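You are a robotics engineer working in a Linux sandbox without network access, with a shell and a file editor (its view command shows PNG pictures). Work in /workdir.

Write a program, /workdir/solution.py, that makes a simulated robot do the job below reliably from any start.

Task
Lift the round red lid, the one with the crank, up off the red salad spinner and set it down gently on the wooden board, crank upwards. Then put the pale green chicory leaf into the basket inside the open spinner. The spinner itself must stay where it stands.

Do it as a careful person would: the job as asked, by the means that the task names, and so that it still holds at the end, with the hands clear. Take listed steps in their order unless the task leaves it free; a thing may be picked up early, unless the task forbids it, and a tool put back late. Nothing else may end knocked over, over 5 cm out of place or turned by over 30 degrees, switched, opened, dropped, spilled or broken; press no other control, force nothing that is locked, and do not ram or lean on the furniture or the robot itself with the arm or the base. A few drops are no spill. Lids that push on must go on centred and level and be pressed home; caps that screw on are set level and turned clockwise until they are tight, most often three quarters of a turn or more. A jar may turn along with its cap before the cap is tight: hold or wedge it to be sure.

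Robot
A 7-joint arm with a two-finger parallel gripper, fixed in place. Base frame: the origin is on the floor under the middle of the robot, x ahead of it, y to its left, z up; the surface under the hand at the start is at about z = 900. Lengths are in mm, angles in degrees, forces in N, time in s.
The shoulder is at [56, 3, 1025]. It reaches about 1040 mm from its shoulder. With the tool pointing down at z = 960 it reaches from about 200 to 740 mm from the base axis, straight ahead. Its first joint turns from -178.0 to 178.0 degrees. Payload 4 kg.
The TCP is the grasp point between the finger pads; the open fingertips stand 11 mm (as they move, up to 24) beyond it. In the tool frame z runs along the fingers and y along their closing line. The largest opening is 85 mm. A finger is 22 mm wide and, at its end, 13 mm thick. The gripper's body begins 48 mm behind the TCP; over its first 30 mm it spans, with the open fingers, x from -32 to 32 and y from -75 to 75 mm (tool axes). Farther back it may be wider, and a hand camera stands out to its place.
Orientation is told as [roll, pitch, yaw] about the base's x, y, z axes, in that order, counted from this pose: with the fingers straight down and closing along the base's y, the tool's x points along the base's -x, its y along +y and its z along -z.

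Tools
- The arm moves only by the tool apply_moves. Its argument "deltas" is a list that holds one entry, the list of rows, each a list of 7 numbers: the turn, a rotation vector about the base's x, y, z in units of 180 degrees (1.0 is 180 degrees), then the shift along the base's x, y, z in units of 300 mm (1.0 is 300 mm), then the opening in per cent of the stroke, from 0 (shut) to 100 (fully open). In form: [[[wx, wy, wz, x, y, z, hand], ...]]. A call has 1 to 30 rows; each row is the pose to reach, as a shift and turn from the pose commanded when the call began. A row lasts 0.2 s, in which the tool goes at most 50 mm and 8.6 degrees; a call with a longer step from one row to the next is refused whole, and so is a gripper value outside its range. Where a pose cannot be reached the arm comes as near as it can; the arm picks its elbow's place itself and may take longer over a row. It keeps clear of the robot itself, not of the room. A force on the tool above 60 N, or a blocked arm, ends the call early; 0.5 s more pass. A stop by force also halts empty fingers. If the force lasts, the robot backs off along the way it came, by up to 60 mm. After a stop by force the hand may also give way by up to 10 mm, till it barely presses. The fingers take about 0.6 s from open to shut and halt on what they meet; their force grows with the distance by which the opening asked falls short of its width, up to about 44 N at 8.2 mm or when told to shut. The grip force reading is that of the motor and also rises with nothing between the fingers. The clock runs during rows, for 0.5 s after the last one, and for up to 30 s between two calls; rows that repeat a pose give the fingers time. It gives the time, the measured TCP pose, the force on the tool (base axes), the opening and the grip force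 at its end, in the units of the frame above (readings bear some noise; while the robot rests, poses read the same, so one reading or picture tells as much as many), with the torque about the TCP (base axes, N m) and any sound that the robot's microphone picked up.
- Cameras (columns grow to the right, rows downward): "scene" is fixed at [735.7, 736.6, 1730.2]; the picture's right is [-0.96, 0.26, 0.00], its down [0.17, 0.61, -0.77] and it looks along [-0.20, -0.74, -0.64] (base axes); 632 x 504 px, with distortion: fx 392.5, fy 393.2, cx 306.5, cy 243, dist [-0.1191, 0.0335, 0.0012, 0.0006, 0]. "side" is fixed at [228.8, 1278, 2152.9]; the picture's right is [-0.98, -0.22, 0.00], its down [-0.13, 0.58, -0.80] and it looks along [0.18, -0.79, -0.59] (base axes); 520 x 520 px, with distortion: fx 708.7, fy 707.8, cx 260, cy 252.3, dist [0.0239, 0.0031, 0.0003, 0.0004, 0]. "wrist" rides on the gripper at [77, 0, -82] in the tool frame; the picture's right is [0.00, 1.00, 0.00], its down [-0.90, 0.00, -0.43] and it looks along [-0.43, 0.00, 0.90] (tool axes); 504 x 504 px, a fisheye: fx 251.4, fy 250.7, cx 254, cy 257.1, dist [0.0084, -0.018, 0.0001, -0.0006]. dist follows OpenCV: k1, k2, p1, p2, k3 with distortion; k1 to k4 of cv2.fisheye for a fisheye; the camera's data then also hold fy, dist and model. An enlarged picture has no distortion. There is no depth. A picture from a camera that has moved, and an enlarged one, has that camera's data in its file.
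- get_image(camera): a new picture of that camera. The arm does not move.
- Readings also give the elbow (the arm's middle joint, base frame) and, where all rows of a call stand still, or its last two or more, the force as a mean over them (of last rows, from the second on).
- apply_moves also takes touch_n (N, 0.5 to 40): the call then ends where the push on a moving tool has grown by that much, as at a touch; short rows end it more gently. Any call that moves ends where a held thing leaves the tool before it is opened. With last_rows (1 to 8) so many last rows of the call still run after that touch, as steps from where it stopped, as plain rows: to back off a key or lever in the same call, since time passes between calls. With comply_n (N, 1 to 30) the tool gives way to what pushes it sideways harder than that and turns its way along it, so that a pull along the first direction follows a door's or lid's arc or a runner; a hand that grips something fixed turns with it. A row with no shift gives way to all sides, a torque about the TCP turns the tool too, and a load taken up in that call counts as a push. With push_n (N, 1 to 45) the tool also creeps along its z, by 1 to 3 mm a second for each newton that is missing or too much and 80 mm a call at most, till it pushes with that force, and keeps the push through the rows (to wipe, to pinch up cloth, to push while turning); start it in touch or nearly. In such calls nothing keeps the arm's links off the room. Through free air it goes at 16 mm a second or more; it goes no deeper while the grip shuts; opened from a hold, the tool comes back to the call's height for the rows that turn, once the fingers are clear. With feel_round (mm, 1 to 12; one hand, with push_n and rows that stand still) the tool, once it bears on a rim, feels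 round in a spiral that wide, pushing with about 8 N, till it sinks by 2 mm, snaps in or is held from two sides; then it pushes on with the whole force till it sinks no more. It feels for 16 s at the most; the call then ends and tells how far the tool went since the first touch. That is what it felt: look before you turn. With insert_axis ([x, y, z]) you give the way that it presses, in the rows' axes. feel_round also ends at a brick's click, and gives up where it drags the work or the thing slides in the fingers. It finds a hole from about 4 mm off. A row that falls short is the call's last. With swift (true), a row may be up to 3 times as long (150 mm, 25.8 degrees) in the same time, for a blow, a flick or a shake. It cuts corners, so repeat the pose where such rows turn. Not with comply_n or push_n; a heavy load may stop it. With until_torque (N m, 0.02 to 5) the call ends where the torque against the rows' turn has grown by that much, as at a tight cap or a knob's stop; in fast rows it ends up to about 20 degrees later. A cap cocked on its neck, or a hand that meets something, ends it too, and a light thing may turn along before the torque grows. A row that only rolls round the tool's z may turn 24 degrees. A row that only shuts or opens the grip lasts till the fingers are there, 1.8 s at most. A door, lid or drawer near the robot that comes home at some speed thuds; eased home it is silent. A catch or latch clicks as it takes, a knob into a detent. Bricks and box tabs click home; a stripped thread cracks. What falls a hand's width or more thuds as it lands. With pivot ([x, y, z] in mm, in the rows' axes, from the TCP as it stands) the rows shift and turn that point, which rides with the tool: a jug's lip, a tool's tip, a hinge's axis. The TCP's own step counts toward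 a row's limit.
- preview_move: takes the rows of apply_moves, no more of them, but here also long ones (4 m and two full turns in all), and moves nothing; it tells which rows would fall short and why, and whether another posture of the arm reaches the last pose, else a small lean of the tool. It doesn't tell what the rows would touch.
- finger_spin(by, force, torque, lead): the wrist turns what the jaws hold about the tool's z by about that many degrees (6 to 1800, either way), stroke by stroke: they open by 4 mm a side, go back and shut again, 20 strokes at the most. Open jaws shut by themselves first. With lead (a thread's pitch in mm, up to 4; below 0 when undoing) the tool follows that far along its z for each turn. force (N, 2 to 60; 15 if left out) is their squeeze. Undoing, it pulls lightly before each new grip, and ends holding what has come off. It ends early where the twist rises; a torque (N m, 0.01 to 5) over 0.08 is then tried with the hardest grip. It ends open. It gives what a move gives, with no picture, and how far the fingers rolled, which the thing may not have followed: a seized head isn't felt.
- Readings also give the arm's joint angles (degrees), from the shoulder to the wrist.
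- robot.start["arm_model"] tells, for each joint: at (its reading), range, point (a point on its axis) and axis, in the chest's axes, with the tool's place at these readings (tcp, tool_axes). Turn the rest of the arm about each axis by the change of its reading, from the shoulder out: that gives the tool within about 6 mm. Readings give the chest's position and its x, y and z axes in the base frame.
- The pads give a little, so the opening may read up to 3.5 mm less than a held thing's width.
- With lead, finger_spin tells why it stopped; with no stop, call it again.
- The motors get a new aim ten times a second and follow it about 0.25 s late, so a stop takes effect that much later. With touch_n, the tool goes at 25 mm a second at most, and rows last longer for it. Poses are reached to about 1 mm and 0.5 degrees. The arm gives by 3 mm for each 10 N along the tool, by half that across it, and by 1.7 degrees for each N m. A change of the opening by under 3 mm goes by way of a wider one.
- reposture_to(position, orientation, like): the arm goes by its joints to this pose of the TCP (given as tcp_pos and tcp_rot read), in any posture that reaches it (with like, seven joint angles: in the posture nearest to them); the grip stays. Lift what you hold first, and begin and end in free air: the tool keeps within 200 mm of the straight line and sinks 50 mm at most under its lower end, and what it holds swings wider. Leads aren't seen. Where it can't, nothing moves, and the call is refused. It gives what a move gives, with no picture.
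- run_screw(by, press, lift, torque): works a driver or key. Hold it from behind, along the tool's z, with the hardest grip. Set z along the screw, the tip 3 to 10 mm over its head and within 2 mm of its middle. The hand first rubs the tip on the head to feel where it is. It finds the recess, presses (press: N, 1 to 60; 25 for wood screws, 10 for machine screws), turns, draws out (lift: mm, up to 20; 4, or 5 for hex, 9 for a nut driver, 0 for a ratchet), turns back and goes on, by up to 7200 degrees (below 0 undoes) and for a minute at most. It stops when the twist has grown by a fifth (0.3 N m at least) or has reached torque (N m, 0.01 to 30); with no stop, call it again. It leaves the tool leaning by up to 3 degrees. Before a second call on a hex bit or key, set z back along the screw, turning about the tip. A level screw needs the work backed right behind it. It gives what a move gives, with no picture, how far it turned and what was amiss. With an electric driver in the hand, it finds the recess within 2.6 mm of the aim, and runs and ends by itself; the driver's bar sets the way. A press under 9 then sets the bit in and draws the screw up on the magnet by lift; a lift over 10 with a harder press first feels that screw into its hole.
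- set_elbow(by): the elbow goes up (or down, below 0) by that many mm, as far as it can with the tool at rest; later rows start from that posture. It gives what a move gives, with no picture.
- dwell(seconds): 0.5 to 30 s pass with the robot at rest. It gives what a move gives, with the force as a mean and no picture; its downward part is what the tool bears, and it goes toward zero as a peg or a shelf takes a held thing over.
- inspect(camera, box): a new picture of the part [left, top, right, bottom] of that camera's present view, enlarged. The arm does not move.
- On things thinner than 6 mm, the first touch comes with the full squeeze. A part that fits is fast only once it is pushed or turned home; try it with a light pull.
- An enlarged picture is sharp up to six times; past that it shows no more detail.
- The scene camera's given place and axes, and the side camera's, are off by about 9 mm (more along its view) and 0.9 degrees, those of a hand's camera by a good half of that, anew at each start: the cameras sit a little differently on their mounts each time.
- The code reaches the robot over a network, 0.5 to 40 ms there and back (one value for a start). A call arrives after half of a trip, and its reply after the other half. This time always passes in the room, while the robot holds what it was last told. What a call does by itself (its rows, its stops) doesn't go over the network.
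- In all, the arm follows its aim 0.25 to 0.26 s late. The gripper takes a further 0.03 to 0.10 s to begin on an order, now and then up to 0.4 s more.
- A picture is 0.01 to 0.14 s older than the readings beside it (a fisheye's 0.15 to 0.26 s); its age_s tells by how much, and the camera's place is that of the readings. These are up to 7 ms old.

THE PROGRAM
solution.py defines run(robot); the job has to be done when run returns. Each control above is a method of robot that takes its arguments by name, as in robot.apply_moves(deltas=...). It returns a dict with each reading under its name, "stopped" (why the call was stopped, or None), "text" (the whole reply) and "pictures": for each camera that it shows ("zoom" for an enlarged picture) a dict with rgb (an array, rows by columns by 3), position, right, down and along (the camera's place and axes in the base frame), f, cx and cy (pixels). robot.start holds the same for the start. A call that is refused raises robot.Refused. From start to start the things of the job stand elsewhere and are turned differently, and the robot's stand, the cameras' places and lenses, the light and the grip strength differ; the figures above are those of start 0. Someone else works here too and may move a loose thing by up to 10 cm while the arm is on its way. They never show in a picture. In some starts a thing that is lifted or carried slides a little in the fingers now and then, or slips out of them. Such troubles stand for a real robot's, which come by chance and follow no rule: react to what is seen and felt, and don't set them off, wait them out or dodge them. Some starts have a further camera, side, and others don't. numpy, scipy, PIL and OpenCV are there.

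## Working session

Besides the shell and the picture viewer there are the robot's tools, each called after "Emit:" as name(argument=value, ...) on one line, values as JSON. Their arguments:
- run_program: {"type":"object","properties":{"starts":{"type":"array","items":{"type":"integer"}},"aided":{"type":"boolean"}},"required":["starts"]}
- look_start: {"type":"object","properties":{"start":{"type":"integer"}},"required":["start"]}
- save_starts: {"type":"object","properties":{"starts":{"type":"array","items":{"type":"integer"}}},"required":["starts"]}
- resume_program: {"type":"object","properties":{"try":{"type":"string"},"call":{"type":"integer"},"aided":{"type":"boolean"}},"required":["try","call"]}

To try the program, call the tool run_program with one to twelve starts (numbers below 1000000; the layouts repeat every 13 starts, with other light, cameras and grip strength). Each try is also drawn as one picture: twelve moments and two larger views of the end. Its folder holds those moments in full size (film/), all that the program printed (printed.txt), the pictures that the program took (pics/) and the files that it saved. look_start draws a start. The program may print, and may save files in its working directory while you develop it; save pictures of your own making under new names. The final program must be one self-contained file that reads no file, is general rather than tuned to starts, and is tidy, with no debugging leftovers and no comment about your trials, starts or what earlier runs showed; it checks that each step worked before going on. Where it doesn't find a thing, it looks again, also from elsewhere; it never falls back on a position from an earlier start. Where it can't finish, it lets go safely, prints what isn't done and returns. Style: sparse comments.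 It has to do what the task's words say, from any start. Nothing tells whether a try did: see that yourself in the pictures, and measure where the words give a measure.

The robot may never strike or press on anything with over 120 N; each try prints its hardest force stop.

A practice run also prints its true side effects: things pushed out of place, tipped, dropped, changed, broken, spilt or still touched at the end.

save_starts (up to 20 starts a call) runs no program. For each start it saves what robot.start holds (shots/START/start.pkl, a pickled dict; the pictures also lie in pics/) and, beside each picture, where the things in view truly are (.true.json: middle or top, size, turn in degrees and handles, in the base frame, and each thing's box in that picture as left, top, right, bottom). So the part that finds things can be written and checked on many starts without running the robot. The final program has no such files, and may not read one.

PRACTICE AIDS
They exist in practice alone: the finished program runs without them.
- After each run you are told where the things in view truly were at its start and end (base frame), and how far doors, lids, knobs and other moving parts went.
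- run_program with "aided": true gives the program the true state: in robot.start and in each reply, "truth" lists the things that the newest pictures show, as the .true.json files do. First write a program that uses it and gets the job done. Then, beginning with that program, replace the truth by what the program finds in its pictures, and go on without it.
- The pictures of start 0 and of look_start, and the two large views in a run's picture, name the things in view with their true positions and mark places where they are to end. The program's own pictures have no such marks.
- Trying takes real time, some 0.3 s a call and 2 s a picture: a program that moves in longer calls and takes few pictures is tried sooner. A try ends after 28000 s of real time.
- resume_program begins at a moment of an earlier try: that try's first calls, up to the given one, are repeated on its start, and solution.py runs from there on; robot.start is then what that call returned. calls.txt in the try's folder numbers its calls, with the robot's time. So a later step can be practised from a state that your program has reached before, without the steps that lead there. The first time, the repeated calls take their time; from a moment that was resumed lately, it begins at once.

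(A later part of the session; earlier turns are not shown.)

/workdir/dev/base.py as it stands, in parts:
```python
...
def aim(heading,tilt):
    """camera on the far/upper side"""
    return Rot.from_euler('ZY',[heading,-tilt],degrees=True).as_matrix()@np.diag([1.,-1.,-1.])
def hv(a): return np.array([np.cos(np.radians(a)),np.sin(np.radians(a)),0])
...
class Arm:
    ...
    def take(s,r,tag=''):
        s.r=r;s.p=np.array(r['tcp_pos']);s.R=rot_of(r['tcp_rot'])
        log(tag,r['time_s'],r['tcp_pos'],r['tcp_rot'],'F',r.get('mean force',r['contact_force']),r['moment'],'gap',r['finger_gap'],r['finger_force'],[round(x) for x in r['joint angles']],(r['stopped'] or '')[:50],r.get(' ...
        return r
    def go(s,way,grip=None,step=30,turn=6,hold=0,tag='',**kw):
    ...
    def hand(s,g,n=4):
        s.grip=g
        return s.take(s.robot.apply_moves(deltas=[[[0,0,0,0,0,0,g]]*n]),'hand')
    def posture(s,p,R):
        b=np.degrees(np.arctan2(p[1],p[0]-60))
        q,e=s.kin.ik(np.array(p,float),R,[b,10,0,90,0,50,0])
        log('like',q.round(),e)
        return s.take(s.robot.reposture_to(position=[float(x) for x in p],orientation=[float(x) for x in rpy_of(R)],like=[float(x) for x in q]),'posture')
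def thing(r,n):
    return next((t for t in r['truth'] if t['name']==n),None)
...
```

View /workdir/pics/m.png

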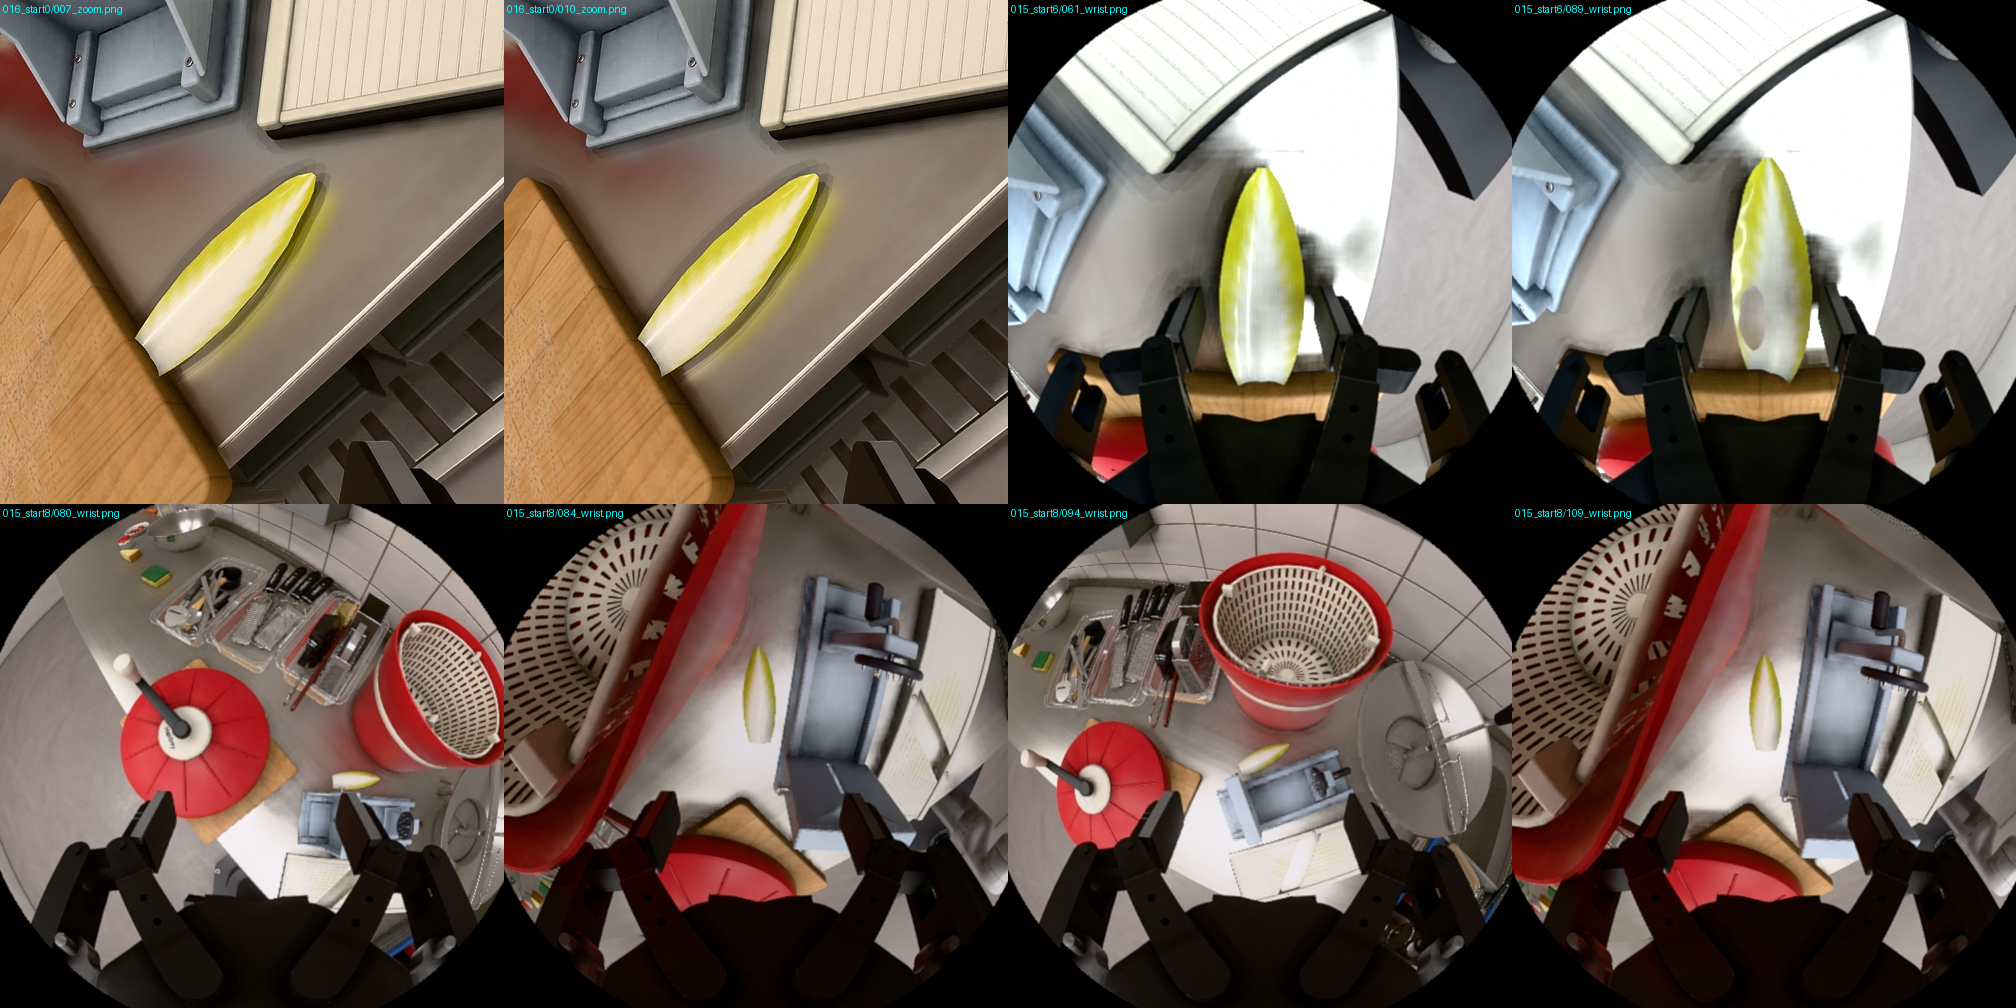

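```bash
cd /workdir; cat > dev/e9.py <<'EOF'
def run(robot):
    a=Arm(robot)
    a.go([(a.p+[0,0,60],a.R)])
    L=np.array(thing(robot.start,'chicory leaf')['centre'])
    a.posture(L+[0,0,200],aim(-135,0))
    def leaf(): return thing(a.r,'chicory leaf')
    def rel():
        t=leaf();return ((np.array(t['centre'])-a.p)@a.R).round(1).tolist(),t['tilt'],t['yaw']
    for squeeze,clear in CASES:
        a.take(robot.get_image(camera='wrist'))
        t=leaf();L=np.array(t['centre']);h=t['yaw'];R=aim(h,0);P=L-5*hv(h)
        if t['tilt']>10 or L[2]>915 or L[2]<895: print('leaf lies',t['centre'],t['tilt']);break
        a.go([([P[0],P[1],935],R)],grip=60,hold=2)
        a.go([([P[0],P[1],915],R)],step=1.5,touch_n=2)
        z=a.p[2]+1.8+clear
        tgt=np.array([P[0],P[1],z])
        for _ in range(6):
            a.go([(tgt,R)],hold=2)
            if abs((a.p-tgt)@hv(h+90))<.5 and abs(a.p[2]-z)<.5:break
        for g in (45,41,39.5-squeeze):a.hand(g/.85)
        o=f"sq {squeeze} z {a.p[2]} F {a.r['finger_force']} gap {a.r['finger_gap']} {rel()}"
        last=rel();n=0
        for i in range(24):
            r=a.go([(tgt+[0,0,120 if i%2==0 else 20],R)],step=25,hold=1);now=rel()
            if np.abs(np.subtract(now[0],last[0])).max()>1.6 or abs(now[1]-last[1])>1 or r['stopped']:
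                o+=f"\n   {i} {now} gap {r['finger_gap']} {r['finger_force']} {(r['stopped'] or '')[:40]}";last=now
            if r['stopped'] or r['finger_gap']<39.5-squeeze+.5:o+=' LOST';break
        else:
            a.go([(tgt+[0,0,-5],R)],step=2,touch_n=2)
        print(o)
        a.hand(70);a.go([(tgt+[0,0,120],R)])
CASES=[(9,0.3),(2,0.3),(9,0.3),(2,0.3)]
EOF
cat dev/base.py dev/e9.py > solution.py
```

```text
(no output)
```

Emit:
run_program(starts=[8,9,10,0], aided=true)

```text
start 8: the program crashed; ended at 3 s after 3 calls; force stops 0; side effects: none; picture: runs/017_start8/film.png
truly, at the start (base frame, mm): spinner lid middle [705.0, -299.0, 1183.0], turned -141.0 degrees; board top [597.0, 166.0, 922.0], turned -135.0 degrees; chicory leaf middle [395.0, 28.0, 907.0], turned -135.0 degrees; spiral slicer frame middle [463.0, -200.0, 980.0], turned -90.0 degrees; slicer crank middle [458.0, -269.0, 1004.0], turned to 0.0 degrees (shut 0.0, open 360.0); slicer carriage middle [458.0, -271.0, 951.0], slid to 0.0 (shut 0.0, open 95.0); flat slicer frame middle [307.0, -204.0, 917.0], turned -94.0 degrees; handled box grater middle [785.0, -117.0, 1003.0], turned 153.0 degrees; salad spinner middle [706.0, -298.0, 1031.0], turned -135.0 degrees; wooden board middle [597.0, 166.0, 911.0], turned -135.0 degrees; worn spatula middle [830.0, -105.0, 995.0], turned -28.0 degrees; spinner crank middle [799.0, -269.0, 1263.0], turned to -0.0 degrees (shut 0.0, open 360.0); black scoop middle [798.0, -56.0, 980.0], turned -24.0 degrees; shallow pull-out bin middle [409.0, -76.0, 748.0], slid to 0.0 (shut 0.0, open 220.0); deep pull-out bin middle [498.0, 12.0, 736.0], slid to 0.0 (shut 0.0, open 220.0); cream spatula middle [863.0, -115.0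, 961.0], turned -26.0 degrees
truly, at the end (base frame, mm): spinner lid middle [705.0, -299.0, 1183.0], turned -141.0 degrees; board top [597.0, 166.0, 922.0], turned -135.0 degrees; chicory leaf middle [395.0, 28.0, 907.0], turned -135.0 degrees; spiral slicer frame middle [463.0, -200.0, 980.0], turned -90.0 degrees; wooden board middle [597.0, 166.0, 911.0], turned -135.0 degrees; flat slicer frame middle [307.0, -204.0, 917.0], turned -94.0 degrees; slicer crank middle [458.0, -269.0, 1004.0], turned to 0.0 degrees (shut 0.0, open 360.0); slicer carriage middle [458.0, -271.0, 951.0], slid to 0.0 (shut 0.0, open 95.0); shallow pull-out bin middle [409.0, -76.0, 748.0], slid to 0.0 (shut 0.0, open 220.0); deep pull-out bin middle [498.0, 12.0, 736.0], slid to 0.0 (shut 0.0, open 220.0); handled box grater middle [785.0, -117.0, 1003.0], turned 153.0 degrees
truly, parts that move: slicer crank turns from 0 (shut) to 360 (open) degrees: 0 at the start, 0 to 0 on the way, 0 at the end; slicer carriage slides from 0 (shut) to 95 (open) mm: 0 at the start, 0 to 0 on the way, 0 at the end; spinner crank turns from 0 (shut) to 360 (open) degrees: -0 at the start, -0 to -0 on the way, -0 at the end; shallow pull-out bin slides from 0 (shut) to 220 (open) mm: 0 at the start, 0 to 0 on the way, 0 at the end; deep pull-out bin slides from 0 (shut) to 220 (open) mm: 0 at the start, 0 to 0 on the way, 0 at the end
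Traceback (most recent call last):
  File "solution.py", line 111, in run
    a.take(robot.get_image(camera='wrist'))
    ~~~~~~^^^^^^^^^^^^^^^^^^^^^^^^^^^^^^^^^
  File "solution.py", line 70, in take
    s.r=r;s.p=np.array(r['tcp_pos']);s.R=rot_of(r['tcp_rot'])
                       ~^^^^^^^^^^^
KeyError: 'tcp_pos'

start 9: the program crashed; ended at 16 s after 3 calls; force stops 0; side effects: none; picture: runs/017_start9/film.png
truly, at the start (base frame, mm): spinner lid middle [740.0, -264.0, 1183.0], turned -141.0 degrees; board top [632.0, 201.0, 922.0], turned -135.0 degrees; chicory leaf middle [431.0, 63.0, 907.0], turned -135.0 degrees; flat slicer frame middle [343.0, -168.0, 917.0], turned -94.0 degrees; spiral slicer frame middle [499.0, -164.0, 980.0], turned -90.0 degrees; slicer crank middle [494.0, -234.0, 1004.0], turned to 0.0 degrees (shut 0.0, open 360.0); slicer carriage middle [494.0, -235.0, 951.0], slid to 0.0 (shut 0.0, open 95.0); left stacking bar middle [214.0, -319.0, 988.0], turned to -0.0 degrees (shut 0.0, open 175.0); black tamper middle [162.0, -311.0, 1055.0], turned -135.0 degrees; narrow plating ring middle [132.0, -255.0, 929.0], turned -135.0 degrees; shallow pull-out bin middle [444.0, -41.0, 748.0], slid to 0.0 (shut 0.0, open 220.0); wooden board middle [632.0, 201.0, 911.0], turned -135.0 degrees; deep pull-out bin middle [534.0, 48.0, 736.0], slid to 0.0 (shut 0.0, open 220.0); red nozzle case middle [149.0, -357.0, 943.0], turned -135.0 degrees; steel pudding mould middle [81.0, -296.0, 935.0], turned -135.0 degrees; piping nozzle middle [81.0, -296.0, 929.0], turned -135.0 degrees
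truly, at the end (base frame, mm): spinner lid middle [740.0, -264.0, 1183.0], turned -141.0 degrees; board top [632.0, 201.0, 922.0], turned -135.0 degrees; chicory leaf middle [431.0, 63.0, 907.0], turned -135.0 degrees; spiral slicer frame middle [499.0, -164.0, 980.0], turned -90.0 degrees; wooden board middle [632.0, 201.0, 911.0], turned -135.0 degrees; flat slicer frame middle [343.0, -168.0, 917.0], turned -94.0 degrees; slicer crank middle [494.0, -234.0, 1004.0], turned to 0.0 degrees (shut 0.0, open 360.0); slicer carriage middle [494.0, -235.0, 951.0], slid to 0.0 (shut 0.0, open 95.0); shallow pull-out bin middle [444.0, -41.0, 748.0], slid to 0.0 (shut 0.0, open 220.0); deep pull-out bin middle [534.0, 48.0, 736.0], slid to 0.0 (shut 0.0, open 220.0); handled box grater middle [820.0, -82.0, 1003.0], turned 153.0 degrees
truly, parts that move: slicer crank turns from 0 (shut) to 360 (open) degrees: 0 at the start, 0 to 0 on the way, 0 at the end; slicer carriage slides from 0 (shut) to 95 (open) mm: 0 at the start, 0 to 0 on the way, 0 at the end; left stacking bar turns from 0 (shut) to 175 (open) degrees: -0 at the start, -0 to -0 on the way, -0 at the end; shallow pull-out bin slides from 0 (shut) to 220 (open) mm: 0 at the start, 0 to 0 on the way, 0 at the end; deep pull-out bin slides from 0 (shut) to 220 (open) mm: 0 at the start, 0 to 0 on the way, 0 at the end
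Traceback (most recent call last):
  File "solution.py", line 111, in run
    a.take(robot.get_image(camera='wrist'))
    ~~~~~~^^^^^^^^^^^^^^^^^^^^^^^^^^^^^^^^^
  File "solution.py", line 70, in take
    s.r=r;s.p=np.array(r['tcp_pos']);s.R=rot_of(r['tcp_rot'])
                       ~^^^^^^^^^^^
KeyError: 'tcp_pos'

start 10: the program crashed; ended at 3 s after 3 calls; force stops 0; side effects: none; picture: runs/017_start10/film.png
truly, at the start (base frame, mm): spinner lid middle [705.0, -299.0, 1183.0], turned -141.0 degrees; board top [597.0, 166.0, 922.0], turned -135.0 degrees; chicory leaf middle [395.0, 28.0, 907.0], turned -135.0 degrees; spiral slicer frame middle [463.0, -200.0, 980.0], turned -90.0 degrees; slicer crank middle [458.0, -269.0, 1004.0], turned to 0.0 degrees (shut 0.0, open 360.0); slicer carriage middle [458.0, -271.0, 951.0], slid to 0.0 (shut 0.0, open 95.0); flat slicer frame middle [307.0, -204.0, 917.0], turned -94.0 degrees; handled box grater middle [785.0, -117.0, 1003.0], turned 153.0 degrees; salad spinner middle [706.0, -298.0, 1031.0], turned -135.0 degrees; wooden board middle [597.0, 166.0, 911.0], turned -135.0 degrees; worn spatula middle [830.0, -105.0, 995.0], turned -28.0 degrees; spinner crank middle [799.0, -269.0, 1263.0], turned to -0.0 degrees (shut 0.0, open 360.0); black scoop middle [798.0, -56.0, 980.0], turned -24.0 degrees; shallow pull-out bin middle [409.0, -76.0, 748.0], slid to 0.0 (shut 0.0, open 220.0); deep pull-out bin middle [498.0, 12.0, 736.0], slid to 0.0 (shut 0.0, open 220.0); cream spatula middle [863.0, -115.0, 961.0], turned -26.0 degrees
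truly, at the end (base frame, mm): spinner lid middle [705.0, -299.0, 1183.0], turned -141.0 degrees; board top [597.0, 166.0, 922.0], turned -135.0 degrees; chicory leaf middle [395.0, 28.0, 907.0], turned -135.0 degrees; spiral slicer frame middle [463.0, -200.0, 980.0], turned -90.0 degrees; wooden board middle [597.0, 166.0, 911.0], turned -135.0 degrees; flat slicer frame middle [307.0, -204.0, 917.0], turned -94.0 degrees; slicer crank middle [458.0, -269.0, 1004.0], turned to 0.0 degrees (shut 0.0, open 360.0); slicer carriage middle [458.0, -271.0, 951.0], slid to 0.0 (shut 0.0, open 95.0); shallow pull-out bin middle [409.0, -76.0, 748.0], slid to 0.0 (shut 0.0, open 220.0); deep pull-out bin middle [498.0, 12.0, 736.0], slid to 0.0 (shut 0.0, open 220.0); handled box grater middle [785.0, -117.0, 1003.0], turned 153.0 degrees
truly, parts that move: slicer crank turns from 0 (shut) to 360 (open) degrees: 0 at the start, 0 to 0 on the way, 0 at the end; slicer carriage slides from 0 (shut) to 95 (open) mm: 0 at the start, 0 to 0 on the way, 0 at the end; spinner crank turns from 0 (shut) to 360 (open) degrees: -0 at the start, -0 to -0 on the way, -0 at the end; shallow pull-out bin slides from 0 (shut) to 220 (open) mm: 0 at the start, 0 to 0 on the way, 0 at the end; deep pull-out bin slides from 0 (shut) to 220 (open) mm: 0 at the start, 0 to 0 on the way, 0 at the end
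Traceback (most recent call last):
  File "solution.py", line 111, in run
    a.take(robot.get_image(camera='wrist'))
    ~~~~~~^^^^^^^^^^^^^^^^^^^^^^^^^^^^^^^^^
  File "solution.py", line 70, in take
    s.r=r;s.p=np.array(r['tcp_pos']);s.R=rot_of(r['tcp_rot'])
                       ~^^^^^^^^^^^
KeyError: 'tcp_pos'

start 0: the program crashed; ended at 8 s after 3 calls; force stops 0; side effects: none; picture: runs/017_start0/film.png
truly, at the start (base frame, mm): spinner lid middle [776.0, -299.0, 1183.0], turned -141.0 degrees; board top [668.0, 166.0, 922.0], turned -135.0 degrees; chicory leaf middle [466.0, 28.0, 907.0], turned -135.0 degrees; flat slicer frame middle [378.0, -204.0, 917.0], turned -94.0 degrees; spiral slicer frame middle [534.0, -200.0, 980.0], turned -90.0 degrees; slicer crank middle [529.0, -269.0, 1004.0], turned to 0.0 degrees (shut 0.0, open 360.0); slicer carriage middle [529.0, -271.0, 951.0], slid to 0.0 (shut 0.0, open 95.0); left stacking bar middle [249.0, -354.0, 988.0], turned to -0.0 degrees (shut 0.0, open 175.0); black tamper middle [198.0, -346.0, 1055.0], turned -135.0 degrees; narrow plating ring middle [167.0, -290.0, 929.0], turned -135.0 degrees; shallow pull-out bin middle [480.0, -76.0, 748.0], slid to 0.0 (shut 0.0, open 220.0); wooden board middle [668.0, 166.0, 911.0], turned -135.0 degrees; steel pudding mould middle [116.0, -331.0, 935.0], turned -135.0 degrees; piping nozzle middle [116.0, -331.0, 929.0], turned -135.0 degrees; deep pull-out bin middle [569.0, 12.0, 736.0], slid to 0.0 (shut 0.0, open 220.0)
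truly, at the end (base frame, mm): spinner lid middle [776.0, -299.0, 1183.0], turned -141.0 degrees; board top [668.0, 166.0, 922.0], turned -135.0 degrees; chicory leaf middle [466.0, 28.0, 907.0], turned -135.0 degrees; spiral slicer frame middle [534.0, -200.0, 980.0], turned -90.0 degrees; wooden board middle [668.0, 166.0, 911.0], turned -135.0 degrees; flat slicer frame middle [378.0, -204.0, 917.0], turned -94.0 degrees; slicer crank middle [529.0, -269.0, 1004.0], turned to 0.0 degrees (shut 0.0, open 360.0); slicer carriage middle [529.0, -271.0, 951.0], slid to 0.0 (shut 0.0, open 95.0); shallow pull-out bin middle [480.0, -76.0, 748.0], slid to 0.0 (shut 0.0, open 220.0); deep pull-out bin middle [569.0, 12.0, 736.0], slid to 0.0 (shut 0.0, open 220.0); handled box grater middle [855.0, -117.0, 1003.0], turned 153.0 degrees
truly, parts that move: slicer crank turns from 0 (shut) to 360 (open) degrees: 0 at the start, 0 to 0 on the way, 0 at the end; slicer carriage slides from 0 (shut) to 95 (open) mm: 0 at the start, 0 to 0 on the way, 0 at the end; left stacking bar turns from 0 (shut) to 175 (open) degrees: -0 at the start, -0 to -0 on the way, -0 at the end; shallow pull-out bin slides from 0 (shut) to 220 (open) mm: 0 at the start, 0 to 0 on the way, 0 at the end; deep pull-out bin slides from 0 (shut) to 220 (open) mm: 0 at the start, 0 to 0 on the way, 0 at the end
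Traceback (most recent call last):
  File "solution.py", line 111, in run
    a.take(robot.get_image(camera='wrist'))
    ~~~~~~^^^^^^^^^^^^^^^^^^^^^^^^^^^^^^^^^
  File "solution.py", line 70, in take
    s.r=r;s.p=np.array(r['tcp_pos']);s.R=rot_of(r['tcp_rot'])
                       ~^^^^^^^^^^^
KeyError: 'tcp_pos'
```

```bash
cd /workdir; ls; ls dev runs; cat dev/job.py
```

```text
dev
pics
runs
shots
solution.py
start0
summ.py
dev:
base.py
c.py
cal.py
cal2.py
dbg.py
e1.py
e2.py
e3.py
e4.py
e5.py
e6.py
e7.py
e8.py
e9.py
fg.py
job.py
k.py
lf.py
lg.sh
m.py
mk.sh
mont.py
tb.py
tl.py
tv.py
tv2.py
tv3.py
vis.py

runs:
002_start0
003_start0
004_start0
005_start0
006_start0
006_start1
006_start2
007_start0
008_start3
009_start3
010_start0
011_start0
012_start3
013_start4
014_start11
014_start6
015_start10
015_start5
015_start6
015_start7
015_start8
015_start9
016_start0
017_start0
017_start10
017_start8
017_start9


class Trouble(Exception):
    """A step did not work."""


def pose(heading, tilt):
    """Tool axes with the fingers leaning from straight down toward heading, the camera on top."""
    return Rotation.from_euler("ZY", [heading, -tilt], degrees=True).as_matrix() @ np.diag([1, -1, -1])


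def turn_between(start, end):
    return Rotation.from_matrix(end @ start.T).as_rotvec()


def tip_length(gap):
    """How far the fingertips stand beyond the TCP."""
    return float(np.interp(gap, [0, 39, 50, 68, 85], [24, 22.5, 20.8, 16.7, 11]))


class Arm:
    def __init__(self, robot):
        self.robot = robot
        self.shoulder = np.add(robot.start["chest position"], [60, 0, 0])
        self.opening = 100
        self.offset = np.zeros(3)
        self.read(robot.start)
        self.goal = self.tcp, self.axes

    def read(self, reply):
        self.tcp = np.array(reply["tcp_pos"], float)
        self.axes = Rotation.from_euler("xyz", reply["tcp_rot"], degrees=True).as_matrix() @ DOWN
        self.gap = reply["finger_gap"]
        self.load = -reply.get("mean force", reply["contact_force"])[2]

    @property
    def holding(self):
        return self.gap > 0.85 * self.opening + 2.5

    def bearing(self, point):
        return heading_of(point - self.shoulder)

    def stretch(self, point, axes):
        """The distance from shoulder to wrist."""
        return np.linalg.norm(point - HAND_LENGTH * axes[:, 2] - self.shoulder)

    def look(self, camera="wrist"):
        shift = self.axes @ self.offset if camera == "wrist" else 0
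        return View(self.robot.get_image(camera=camera)["pictures"][camera], shift)

    def move(self, *way, step=30, touch=None):
        """Go through (point, axes) pairs and settle; True if a touch ended the move."""
        held = self.holding
        poses = [self.goal]
        for point, axes in way:
            start, start_axes = poses[-1]
            turn = turn_between(start_axes, axes)
            rows = int(max(np.linalg.norm(point - start) / step, np.linalg.norm(turn) / 0.11)) + 1
            poses += [(start + (point - start) * s, Rotation.from_rotvec(turn * s).as_matrix() @ start_axes)
                      for s in np.arange(1, rows + 1) / rows]
        poses = poses[1:] + poses[-1:] * 2
        for first in range(0, len(poses), 30):
            part = poses[first:first + 30]
            rows = [[*turn_between(self.goal[1], axes) / np.pi, *(point - self.goal[0]) / 300, self.opening]
                    for point, axes in part]
            options = {"touch_n": touch} if touch else {}
            reply = self.robot.apply_moves(deltas=[np.array(rows).tolist()], **options)
            self.read(reply)
            self.goal = part[-1]
            astray = np.linalg.norm(self.tcp - self.goal[0]) + 100 * np.linalg.norm(turn_between(self.axes, self.goal[1]))
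            if reply["stopped"] or astray > 12:
                self.goal = self.tcp, self.axes
            if held and not self.holding:
                raise Trouble("the thing slipped out of the fingers")
            if reply["stopped"] or astray > 12:
                if touch and "force on the tool changed" in (reply["stopped"] or ""):
                    return True
                raise Trouble(reply["stopped"] or "the arm could not reach a pose")
        return False

    def shift(self, by, **options):
        return self.move((self.goal[0] + by, self.goal[1]), **options)

    def approach(self, *way):
        """A slow move through space that should be free."""
        if self.move(*way, step=10, touch=5):
            raise Trouble("something is in the way")

    def set_gap(self, gap):
        self.opening = float(np.clip(gap / 0.85, 0, 100))
        self.read(self.robot.apply_moves(deltas=[[[0, 0, 0, 0, 0, 0, self.opening]] * 4]))

    def overlook(self, bearing):
        """Look over the counter from high up, with the elbow up and the wrist untwisted."""
        point, axes = at_height(self.shoulder + 420 * toward(bearing), CRUISE), pose(bearing, 35)
        if np.allclose(point, self.goal[0]):
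            return
        angles = Rotation.from_matrix(axes @ DOWN).as_euler("xyz", degrees=True)
        self.read(self.robot.reposture_to(position=point.tolist(), orientation=angles.tolist(),
                                          like=[bearing, -3, 0, 70, 0, 80, 0]))
        self.goal = self.tcp, self.axes
        self.move((point, axes))

    def rise(self):
        """Straight up out of the clutter; the wrist cannot point straight down from high up."""
        point, axes = self.goal
        bearing = self.bearing(point)
        self.move((at_height(point, max(point[2], COUNTER + 290)), axes))
        lean = np.degrees(np.arcsin(np.clip(axes[:, 2] @ toward(bearing), -1, 1)))
        leant = Rotation.from_rotvec(np.radians(35 - lean) * toward(bearing - 90)).as_matrix() @ axes
        self.move((at_height(self.goal[0], max(point[2], CRUISE)), leant))


class Job:
    def __init__(self, robot):
        self.robot = robot
        self.arm = Arm(robot)
        self.fixed_cameras = [name for name in robot.start["pictures"] if name != "wrist"]
        self.lid = self.board = self.tub = self.leaf = None
        self.board_from_afar = {}

    def search(self, finder, name, near=None):
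        """Look from one place after another till the finder sees its thing."""
        bearings = [0, -30, 30, -60, 60]
        if near is not None:
            bearings.insert(0, self.arm.bearing(near))
        for bearing in bearings:
            self.arm.overlook(bearing)
            found = finder(self.arm.look())
            if found:
                return found
        raise Trouble(f"the {name} is not to be seen")

    def survey(self):
        arm = self.arm
        arm.set_gap(85)
        arm.rise()
        arm.overlook(0)
        arm.offset = camera_offset(arm.look(), arm.tcp, arm.axes)
        self.lid = self.search(find_lid, "lid")
        self.tub = at_height(self.lid.centre, COUNTER)
        self.board = self.search(find_board, "board")
        self.board_from_afar = {name: find_board(arm.look(name), self.board) for name in self.fixed_cameras}
        self.leaf = self.leaf_below(arm.look())

    def follow_board(self):
        """Track the board with the fixed cameras while the lid hides it; True if it has moved."""
        for name, before in self.board_from_afar.items():
            now = before and find_board(self.arm.look(name), before)
            if not now:
                continue
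            moved = apart(now.centre, before.centre) > 15
            if moved:
                self.board = Sighting(self.board.centre + now.centre - before.centre, now.heading)
                self.board_from_afar = {name: now}
            return moved
        return False

    def lid_place(self):
        """Near the board's middle, a little toward its free front edge and away from the leaf."""
        along, across = toward(self.board.heading), toward(self.board.heading + 90)
        place = self.board.centre + 14 * across * np.sign(across @ -self.board.centre)
        if self.leaf:
            place = place + 10 * along * np.sign(along @ (place - self.leaf.centre))
        return place + LID_DEPTH * UP

    def hub_pose(self, centre, heading, axis=UP):
        """The grip on the crank's hub, with the fingers' lower corners on the disc."""
        lean = leaning(axis)
        return centre + lean @ (HUB_GRIP[0] * toward(heading) + HUB_GRIP[1] * UP), lean @ pose(heading, HUB_TILT)

    def easy_heading(self, centre, wanted, play):
        """The heading nearest to the wanted one at which the hub is well within reach."""
        for change in sorted(range(-play, play + 1, 5), key=abs):
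            if 300 < self.arm.stretch(*self.hub_pose(centre, wanted + change)) < 700:
                return wanted + change
        raise Trouble("the lid or its place is out of reach")

    def view_lid(self):
        """Look at the lid from close by, again if it is not where it was expected."""
        arm = self.arm
        for _ in range(4):
            expected = self.lid.centre
            bearing = arm.bearing(expected)
            arm.move((expected - 130 * toward(bearing) + 150 * UP, pose(bearing, 50)))
            lid = find_lid(arm.look())
            self.lid = lid or self.search(find_lid, "lid", expected)
            if lid and apart(lid.centre, expected) < 40:
                return
        raise Trouble("the lid cannot be made out")

    def grip_lid(self):
        arm = self.arm
        self.view_lid()
        lid = self.lid
        inward = np.clip(wrap(arm.bearing(lid.centre) - lid.heading), -7, 7)
        heading = self.easy_heading(lid.centre, lid.heading + inward, 25)
        for _ in range(3):
            point, axes = self.hub_pose(lid.centre, heading, lid.axis)
            arm.move((point - 60 * toward(heading) + 65 * UP, axes))
            expected, lid = lid, find_lid(arm.look())
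            if not lid:
                raise Trouble("the lid cannot be made out")
            if apart(lid.centre, expected.centre) < 15:
                break
        self.lid = lid
        point, axes = self.hub_pose(lid.centre, heading, lid.axis)
        arm.set_gap(55)
        arm.approach((point + 35 * UP, axes), (point + 12 * UP, axes))
        if not arm.move((point - 15 * UP, axes), step=1.5, touch=2):
            raise Trouble("the lid is not where it was seen")
        arm.set_gap(0)
        if abs(arm.gap - HUB) > 5:
            raise Trouble("the fingers missed the lid's hub")
        if apart(lid.centre, self.tub) < 60 and lid.centre[2] > COUNTER + TUB_HEIGHT:
            self.tub = at_height(lid.centre, COUNTER)
        arm.shift(12 * UP, step=4)
        if not 4 < arm.load < 13:
            raise Trouble("the lid did not come up freely")
        return heading

    def bear_down(self):
        """Lower a touching thing till its support carries it."""
        for _ in range(20):
            if self.arm.load < 1:
                return
            self.arm.shift(-1.2 * UP)
        raise Trouble("the lid does not come to rest")

    def hover_lid(self, height, side):
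        """Hold the lid over its place, with the wrist bent to the given side."""
        place = self.lid_place()
        point, axes = self.hub_pose(place, self.easy_heading(place, self.arm.bearing(place) + 20 * side, 40))
        self.arm.move((at_height(point, height), axes))

    def move_lid(self):
        arm = self.arm
        heading = self.grip_lid()
        resting = self.lid_place()[2] + HUB_GRIP[1]
        high = max(arm.tcp[2] + 38, resting + 50)
        if apart(arm.tcp, self.lid_place()) > 150:
            high = max(high, COUNTER + DISC_ON_TUB + 65)
        arm.move((at_height(arm.goal[0], high), pose(heading, HUB_TILT)), step=15)
        # Straightening the wrist on the way would make the elbow swing out.
        side = np.copysign(1, wrap(heading - arm.bearing(arm.tcp)))
        self.follow_board()
        for height in (high, resting + 50):
            self.hover_lid(height, side)
            if self.follow_board():
                self.hover_lid(height, side)
        self.lid.centre = self.lid_place()
        if not arm.shift(-80 * UP, step=2.5, touch=6):
            raise Trouble("the board is not where it was seen")
        self.bear_down()
        self.leave()
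        if not self.lid_on_board():
            raise Trouble("the lid does not rest on the board")

    def lid_on_board(self):
        self.lid = self.search(find_lid, "lid", self.lid.centre)
        self.follow_board()
        off = self.lid.centre - self.lid_place()
        return np.hypot(*off[:2]) < 50 and abs(off[2]) < 15 and self.lid.axis[2] > np.cos(np.radians(7))

    def leave(self):
        """Open a little, draw back, and only then open fully."""
        arm = self.arm
        if arm.holding:
            arm.set_gap(arm.gap + 20)
        arm.shift(40 * UP - 10 * arm.axes[:, 2], step=15)
        arm.rise()
        arm.set_gap(85)

    def leaf_below(self, view):
        ahead = self.arm.shoulder + 480 * toward(self.arm.bearing(self.arm.tcp))
        return find_leaf(view, ahead, 350, COUNTER + np.array([0, 25, 60, 110, 160]))

    def leaf_heading(self):
        """Along the leaf, with the camera on the side away from the lid."""
        away = toward(self.leaf.heading) @ (self.leaf.centre - self.lid.centre)
        return self.leaf.heading + (0 if away > 0 else 180)

    def roll(self, start, end):
        """Waypoints between (point, heading, tilt) ends that keep the wrist from winding up."""
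        twists = [wrap(heading - self.arm.bearing(point)) for point, heading, _ in (start, end)]
        way = []
        for s in (0.33, 0.67, 1):
            point, twist, tilt = ((1 - s) * a + s * b for a, b in zip((start[0], twists[0], start[2]), (end[0], twists[1], end[2])))
            way.append((point, pose(self.arm.bearing(point) + twist, tilt)))
        return way

    def grip_leaf(self):
        arm = self.arm
        self.leaf = self.search(self.leaf_below, "leaf", self.leaf and self.leaf.centre)
        heading = self.leaf_heading()
        above = at_height(self.leaf.centre, COUNTER + 290)
        arm.move(*self.roll((arm.tcp, arm.bearing(arm.tcp), 35), (above, heading, 0)))
        for height in (170, 90, 90, 90, 90):
            expected = self.leaf
            heading += wrap(2 * (expected.heading - heading)) / 2
            arm.approach((at_height(expected.centre, arm.goal[0][2]), pose(heading, 0)),
                         (expected.centre + height * UP, pose(heading, 0)))
            levels = np.unique(np.maximum(expected.centre[2] - LEAF_EDGE + np.arange(-48, 49, 16), COUNTER))
            self.leaf = find_leaf(arm.look(), expected.centre, 130, levels)
            if not self.leaf:
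                raise Trouble("the leaf is not where it was seen")
            if height < 100 and apart(self.leaf.centre, expected.centre) < 8:
                break
        leaf = self.leaf
        heading += wrap(2 * (leaf.heading - heading)) / 2
        point, axes = leaf.centre - 5 * toward(leaf.heading), pose(heading, 0)
        arm.set_gap(56)
        arm.approach((point + 70 * UP, axes), (point + 25 * UP, axes))
        if not arm.move((point - 15 * UP, axes), step=1.5, touch=2):
            raise Trouble("the leaf is not where it was seen")
        support = arm.tcp[2] - tip_length(arm.gap)
        seen = find_leaf(arm.look(), arm.tcp, 30, [support])
        if not seen or abs((seen.centre - arm.tcp) @ axes[:, 1]) > 7 or apart(seen.centre, arm.tcp) > 22:
            raise Trouble("the leaf is not between the fingers")
        # The fingertips move outward as they close and must not scrape the counter.
        arm.move((at_height(point, support + tip_length(LEAF_WIDTH) + 0.8), axes))
        for gap in (45, 40, 36, 29):
            arm.set_gap(gap)
        if not 32 < arm.gap < 44:
            raise Trouble("the fingers missed the leaf")
        arm.shift(40 * UP, step=10)
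        return heading

    def way_into_basket(self):
        """Poses down the tub's axis, as upright as the arm's reach allows."""
        bearing = self.arm.bearing(self.tub)
        way = []
        for back, height in ((50, 340), (10, 230), (5, 130), (5, 70), (5, 35)):
            point = self.tub - back * toward(bearing) + height * UP
            tilts = np.arange(max(0.25 * (height - 200), 0), 60)
            tilt = next((t for t in tilts if self.arm.stretch(point, pose(bearing, t)) < 729), None)
            if tilt is None:
                raise Trouble("the basket is out of reach")
            way.append((point, pose(bearing, tilt)))
        return way

    def follow_tub(self):
        tub = find_open_tub(self.arm.look(), self.tub)
        moved = bool(tub) and apart(tub.centre, self.tub) > 20
        if moved:
            self.tub = tub.centre
        return moved

    def move_leaf(self):
        arm = self.arm
        heading = self.grip_leaf()
        above = at_height(arm.goal[0], max(COUNTER + 260, arm.goal[0][2]))
        bearing = arm.bearing(self.tub)
        front = self.tub - 200 * toward(bearing) + 350 * UP
        arm.move((above, arm.goal[1]), *self.roll((above, heading, 0), (front, bearing, 30)))
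        self.follow_tub()
        way = self.way_into_basket()
        arm.move(way[0])
        if self.follow_tub():
            way = self.way_into_basket()
        try:
            arm.approach(*way[:-1])
            arm.move(way[-1], step=2.5, touch=2.5)
            arm.set_gap(arm.gap + 18)
        finally:
            arm.move(*[step for step in way[::-1] if step[0][2] > arm.tcp[2] + 5] or way[:1], step=20)
        if not self.leaf_in_basket():
            raise Trouble("the leaf is not to be seen in the basket")

    def leaf_in_basket(self):
        arm = self.arm
        arm.set_gap(85)
        for step in self.way_into_basket()[:2]:
            arm.move(step)
            leaf = find_leaf(arm.look(), self.tub, 90, [COUNTER + BASKET_FLOOR])
            if leaf:
                break
        arm.move(self.way_into_basket()[0])
        return bool(leaf)

    def let_go(self):
        """Put down whatever is still held, open the hand and leave."""
        arm = self.arm
        if arm.holding:
            arm.move((at_height(arm.goal[0], COUNTER), arm.goal[1]), step=4, touch=6)
        self.leave()

    def attempt(self, step):
        for _ in range(4):
            try:
                return step()
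            except (Trouble, self.robot.Refused) as trouble:
                print(f"{step.__name__}: {trouble}")
                self.let_go()
        raise Trouble(f"{step.__name__} failed")


def run(robot):
    job = Job(robot)
    undone = ["the lid is not on the board", "the leaf is not in the basket"]
    try:
        job.attempt(job.survey)
        for step in (job.move_lid, job.move_leaf):
            job.attempt(step)
            undone.pop(0)
        job.arm.overlook(0)
    except (Trouble, robot.Refused) as trouble:
        print(trouble)
    print("Not done: " + "; ".join(undone) if undone else "Done.")
```

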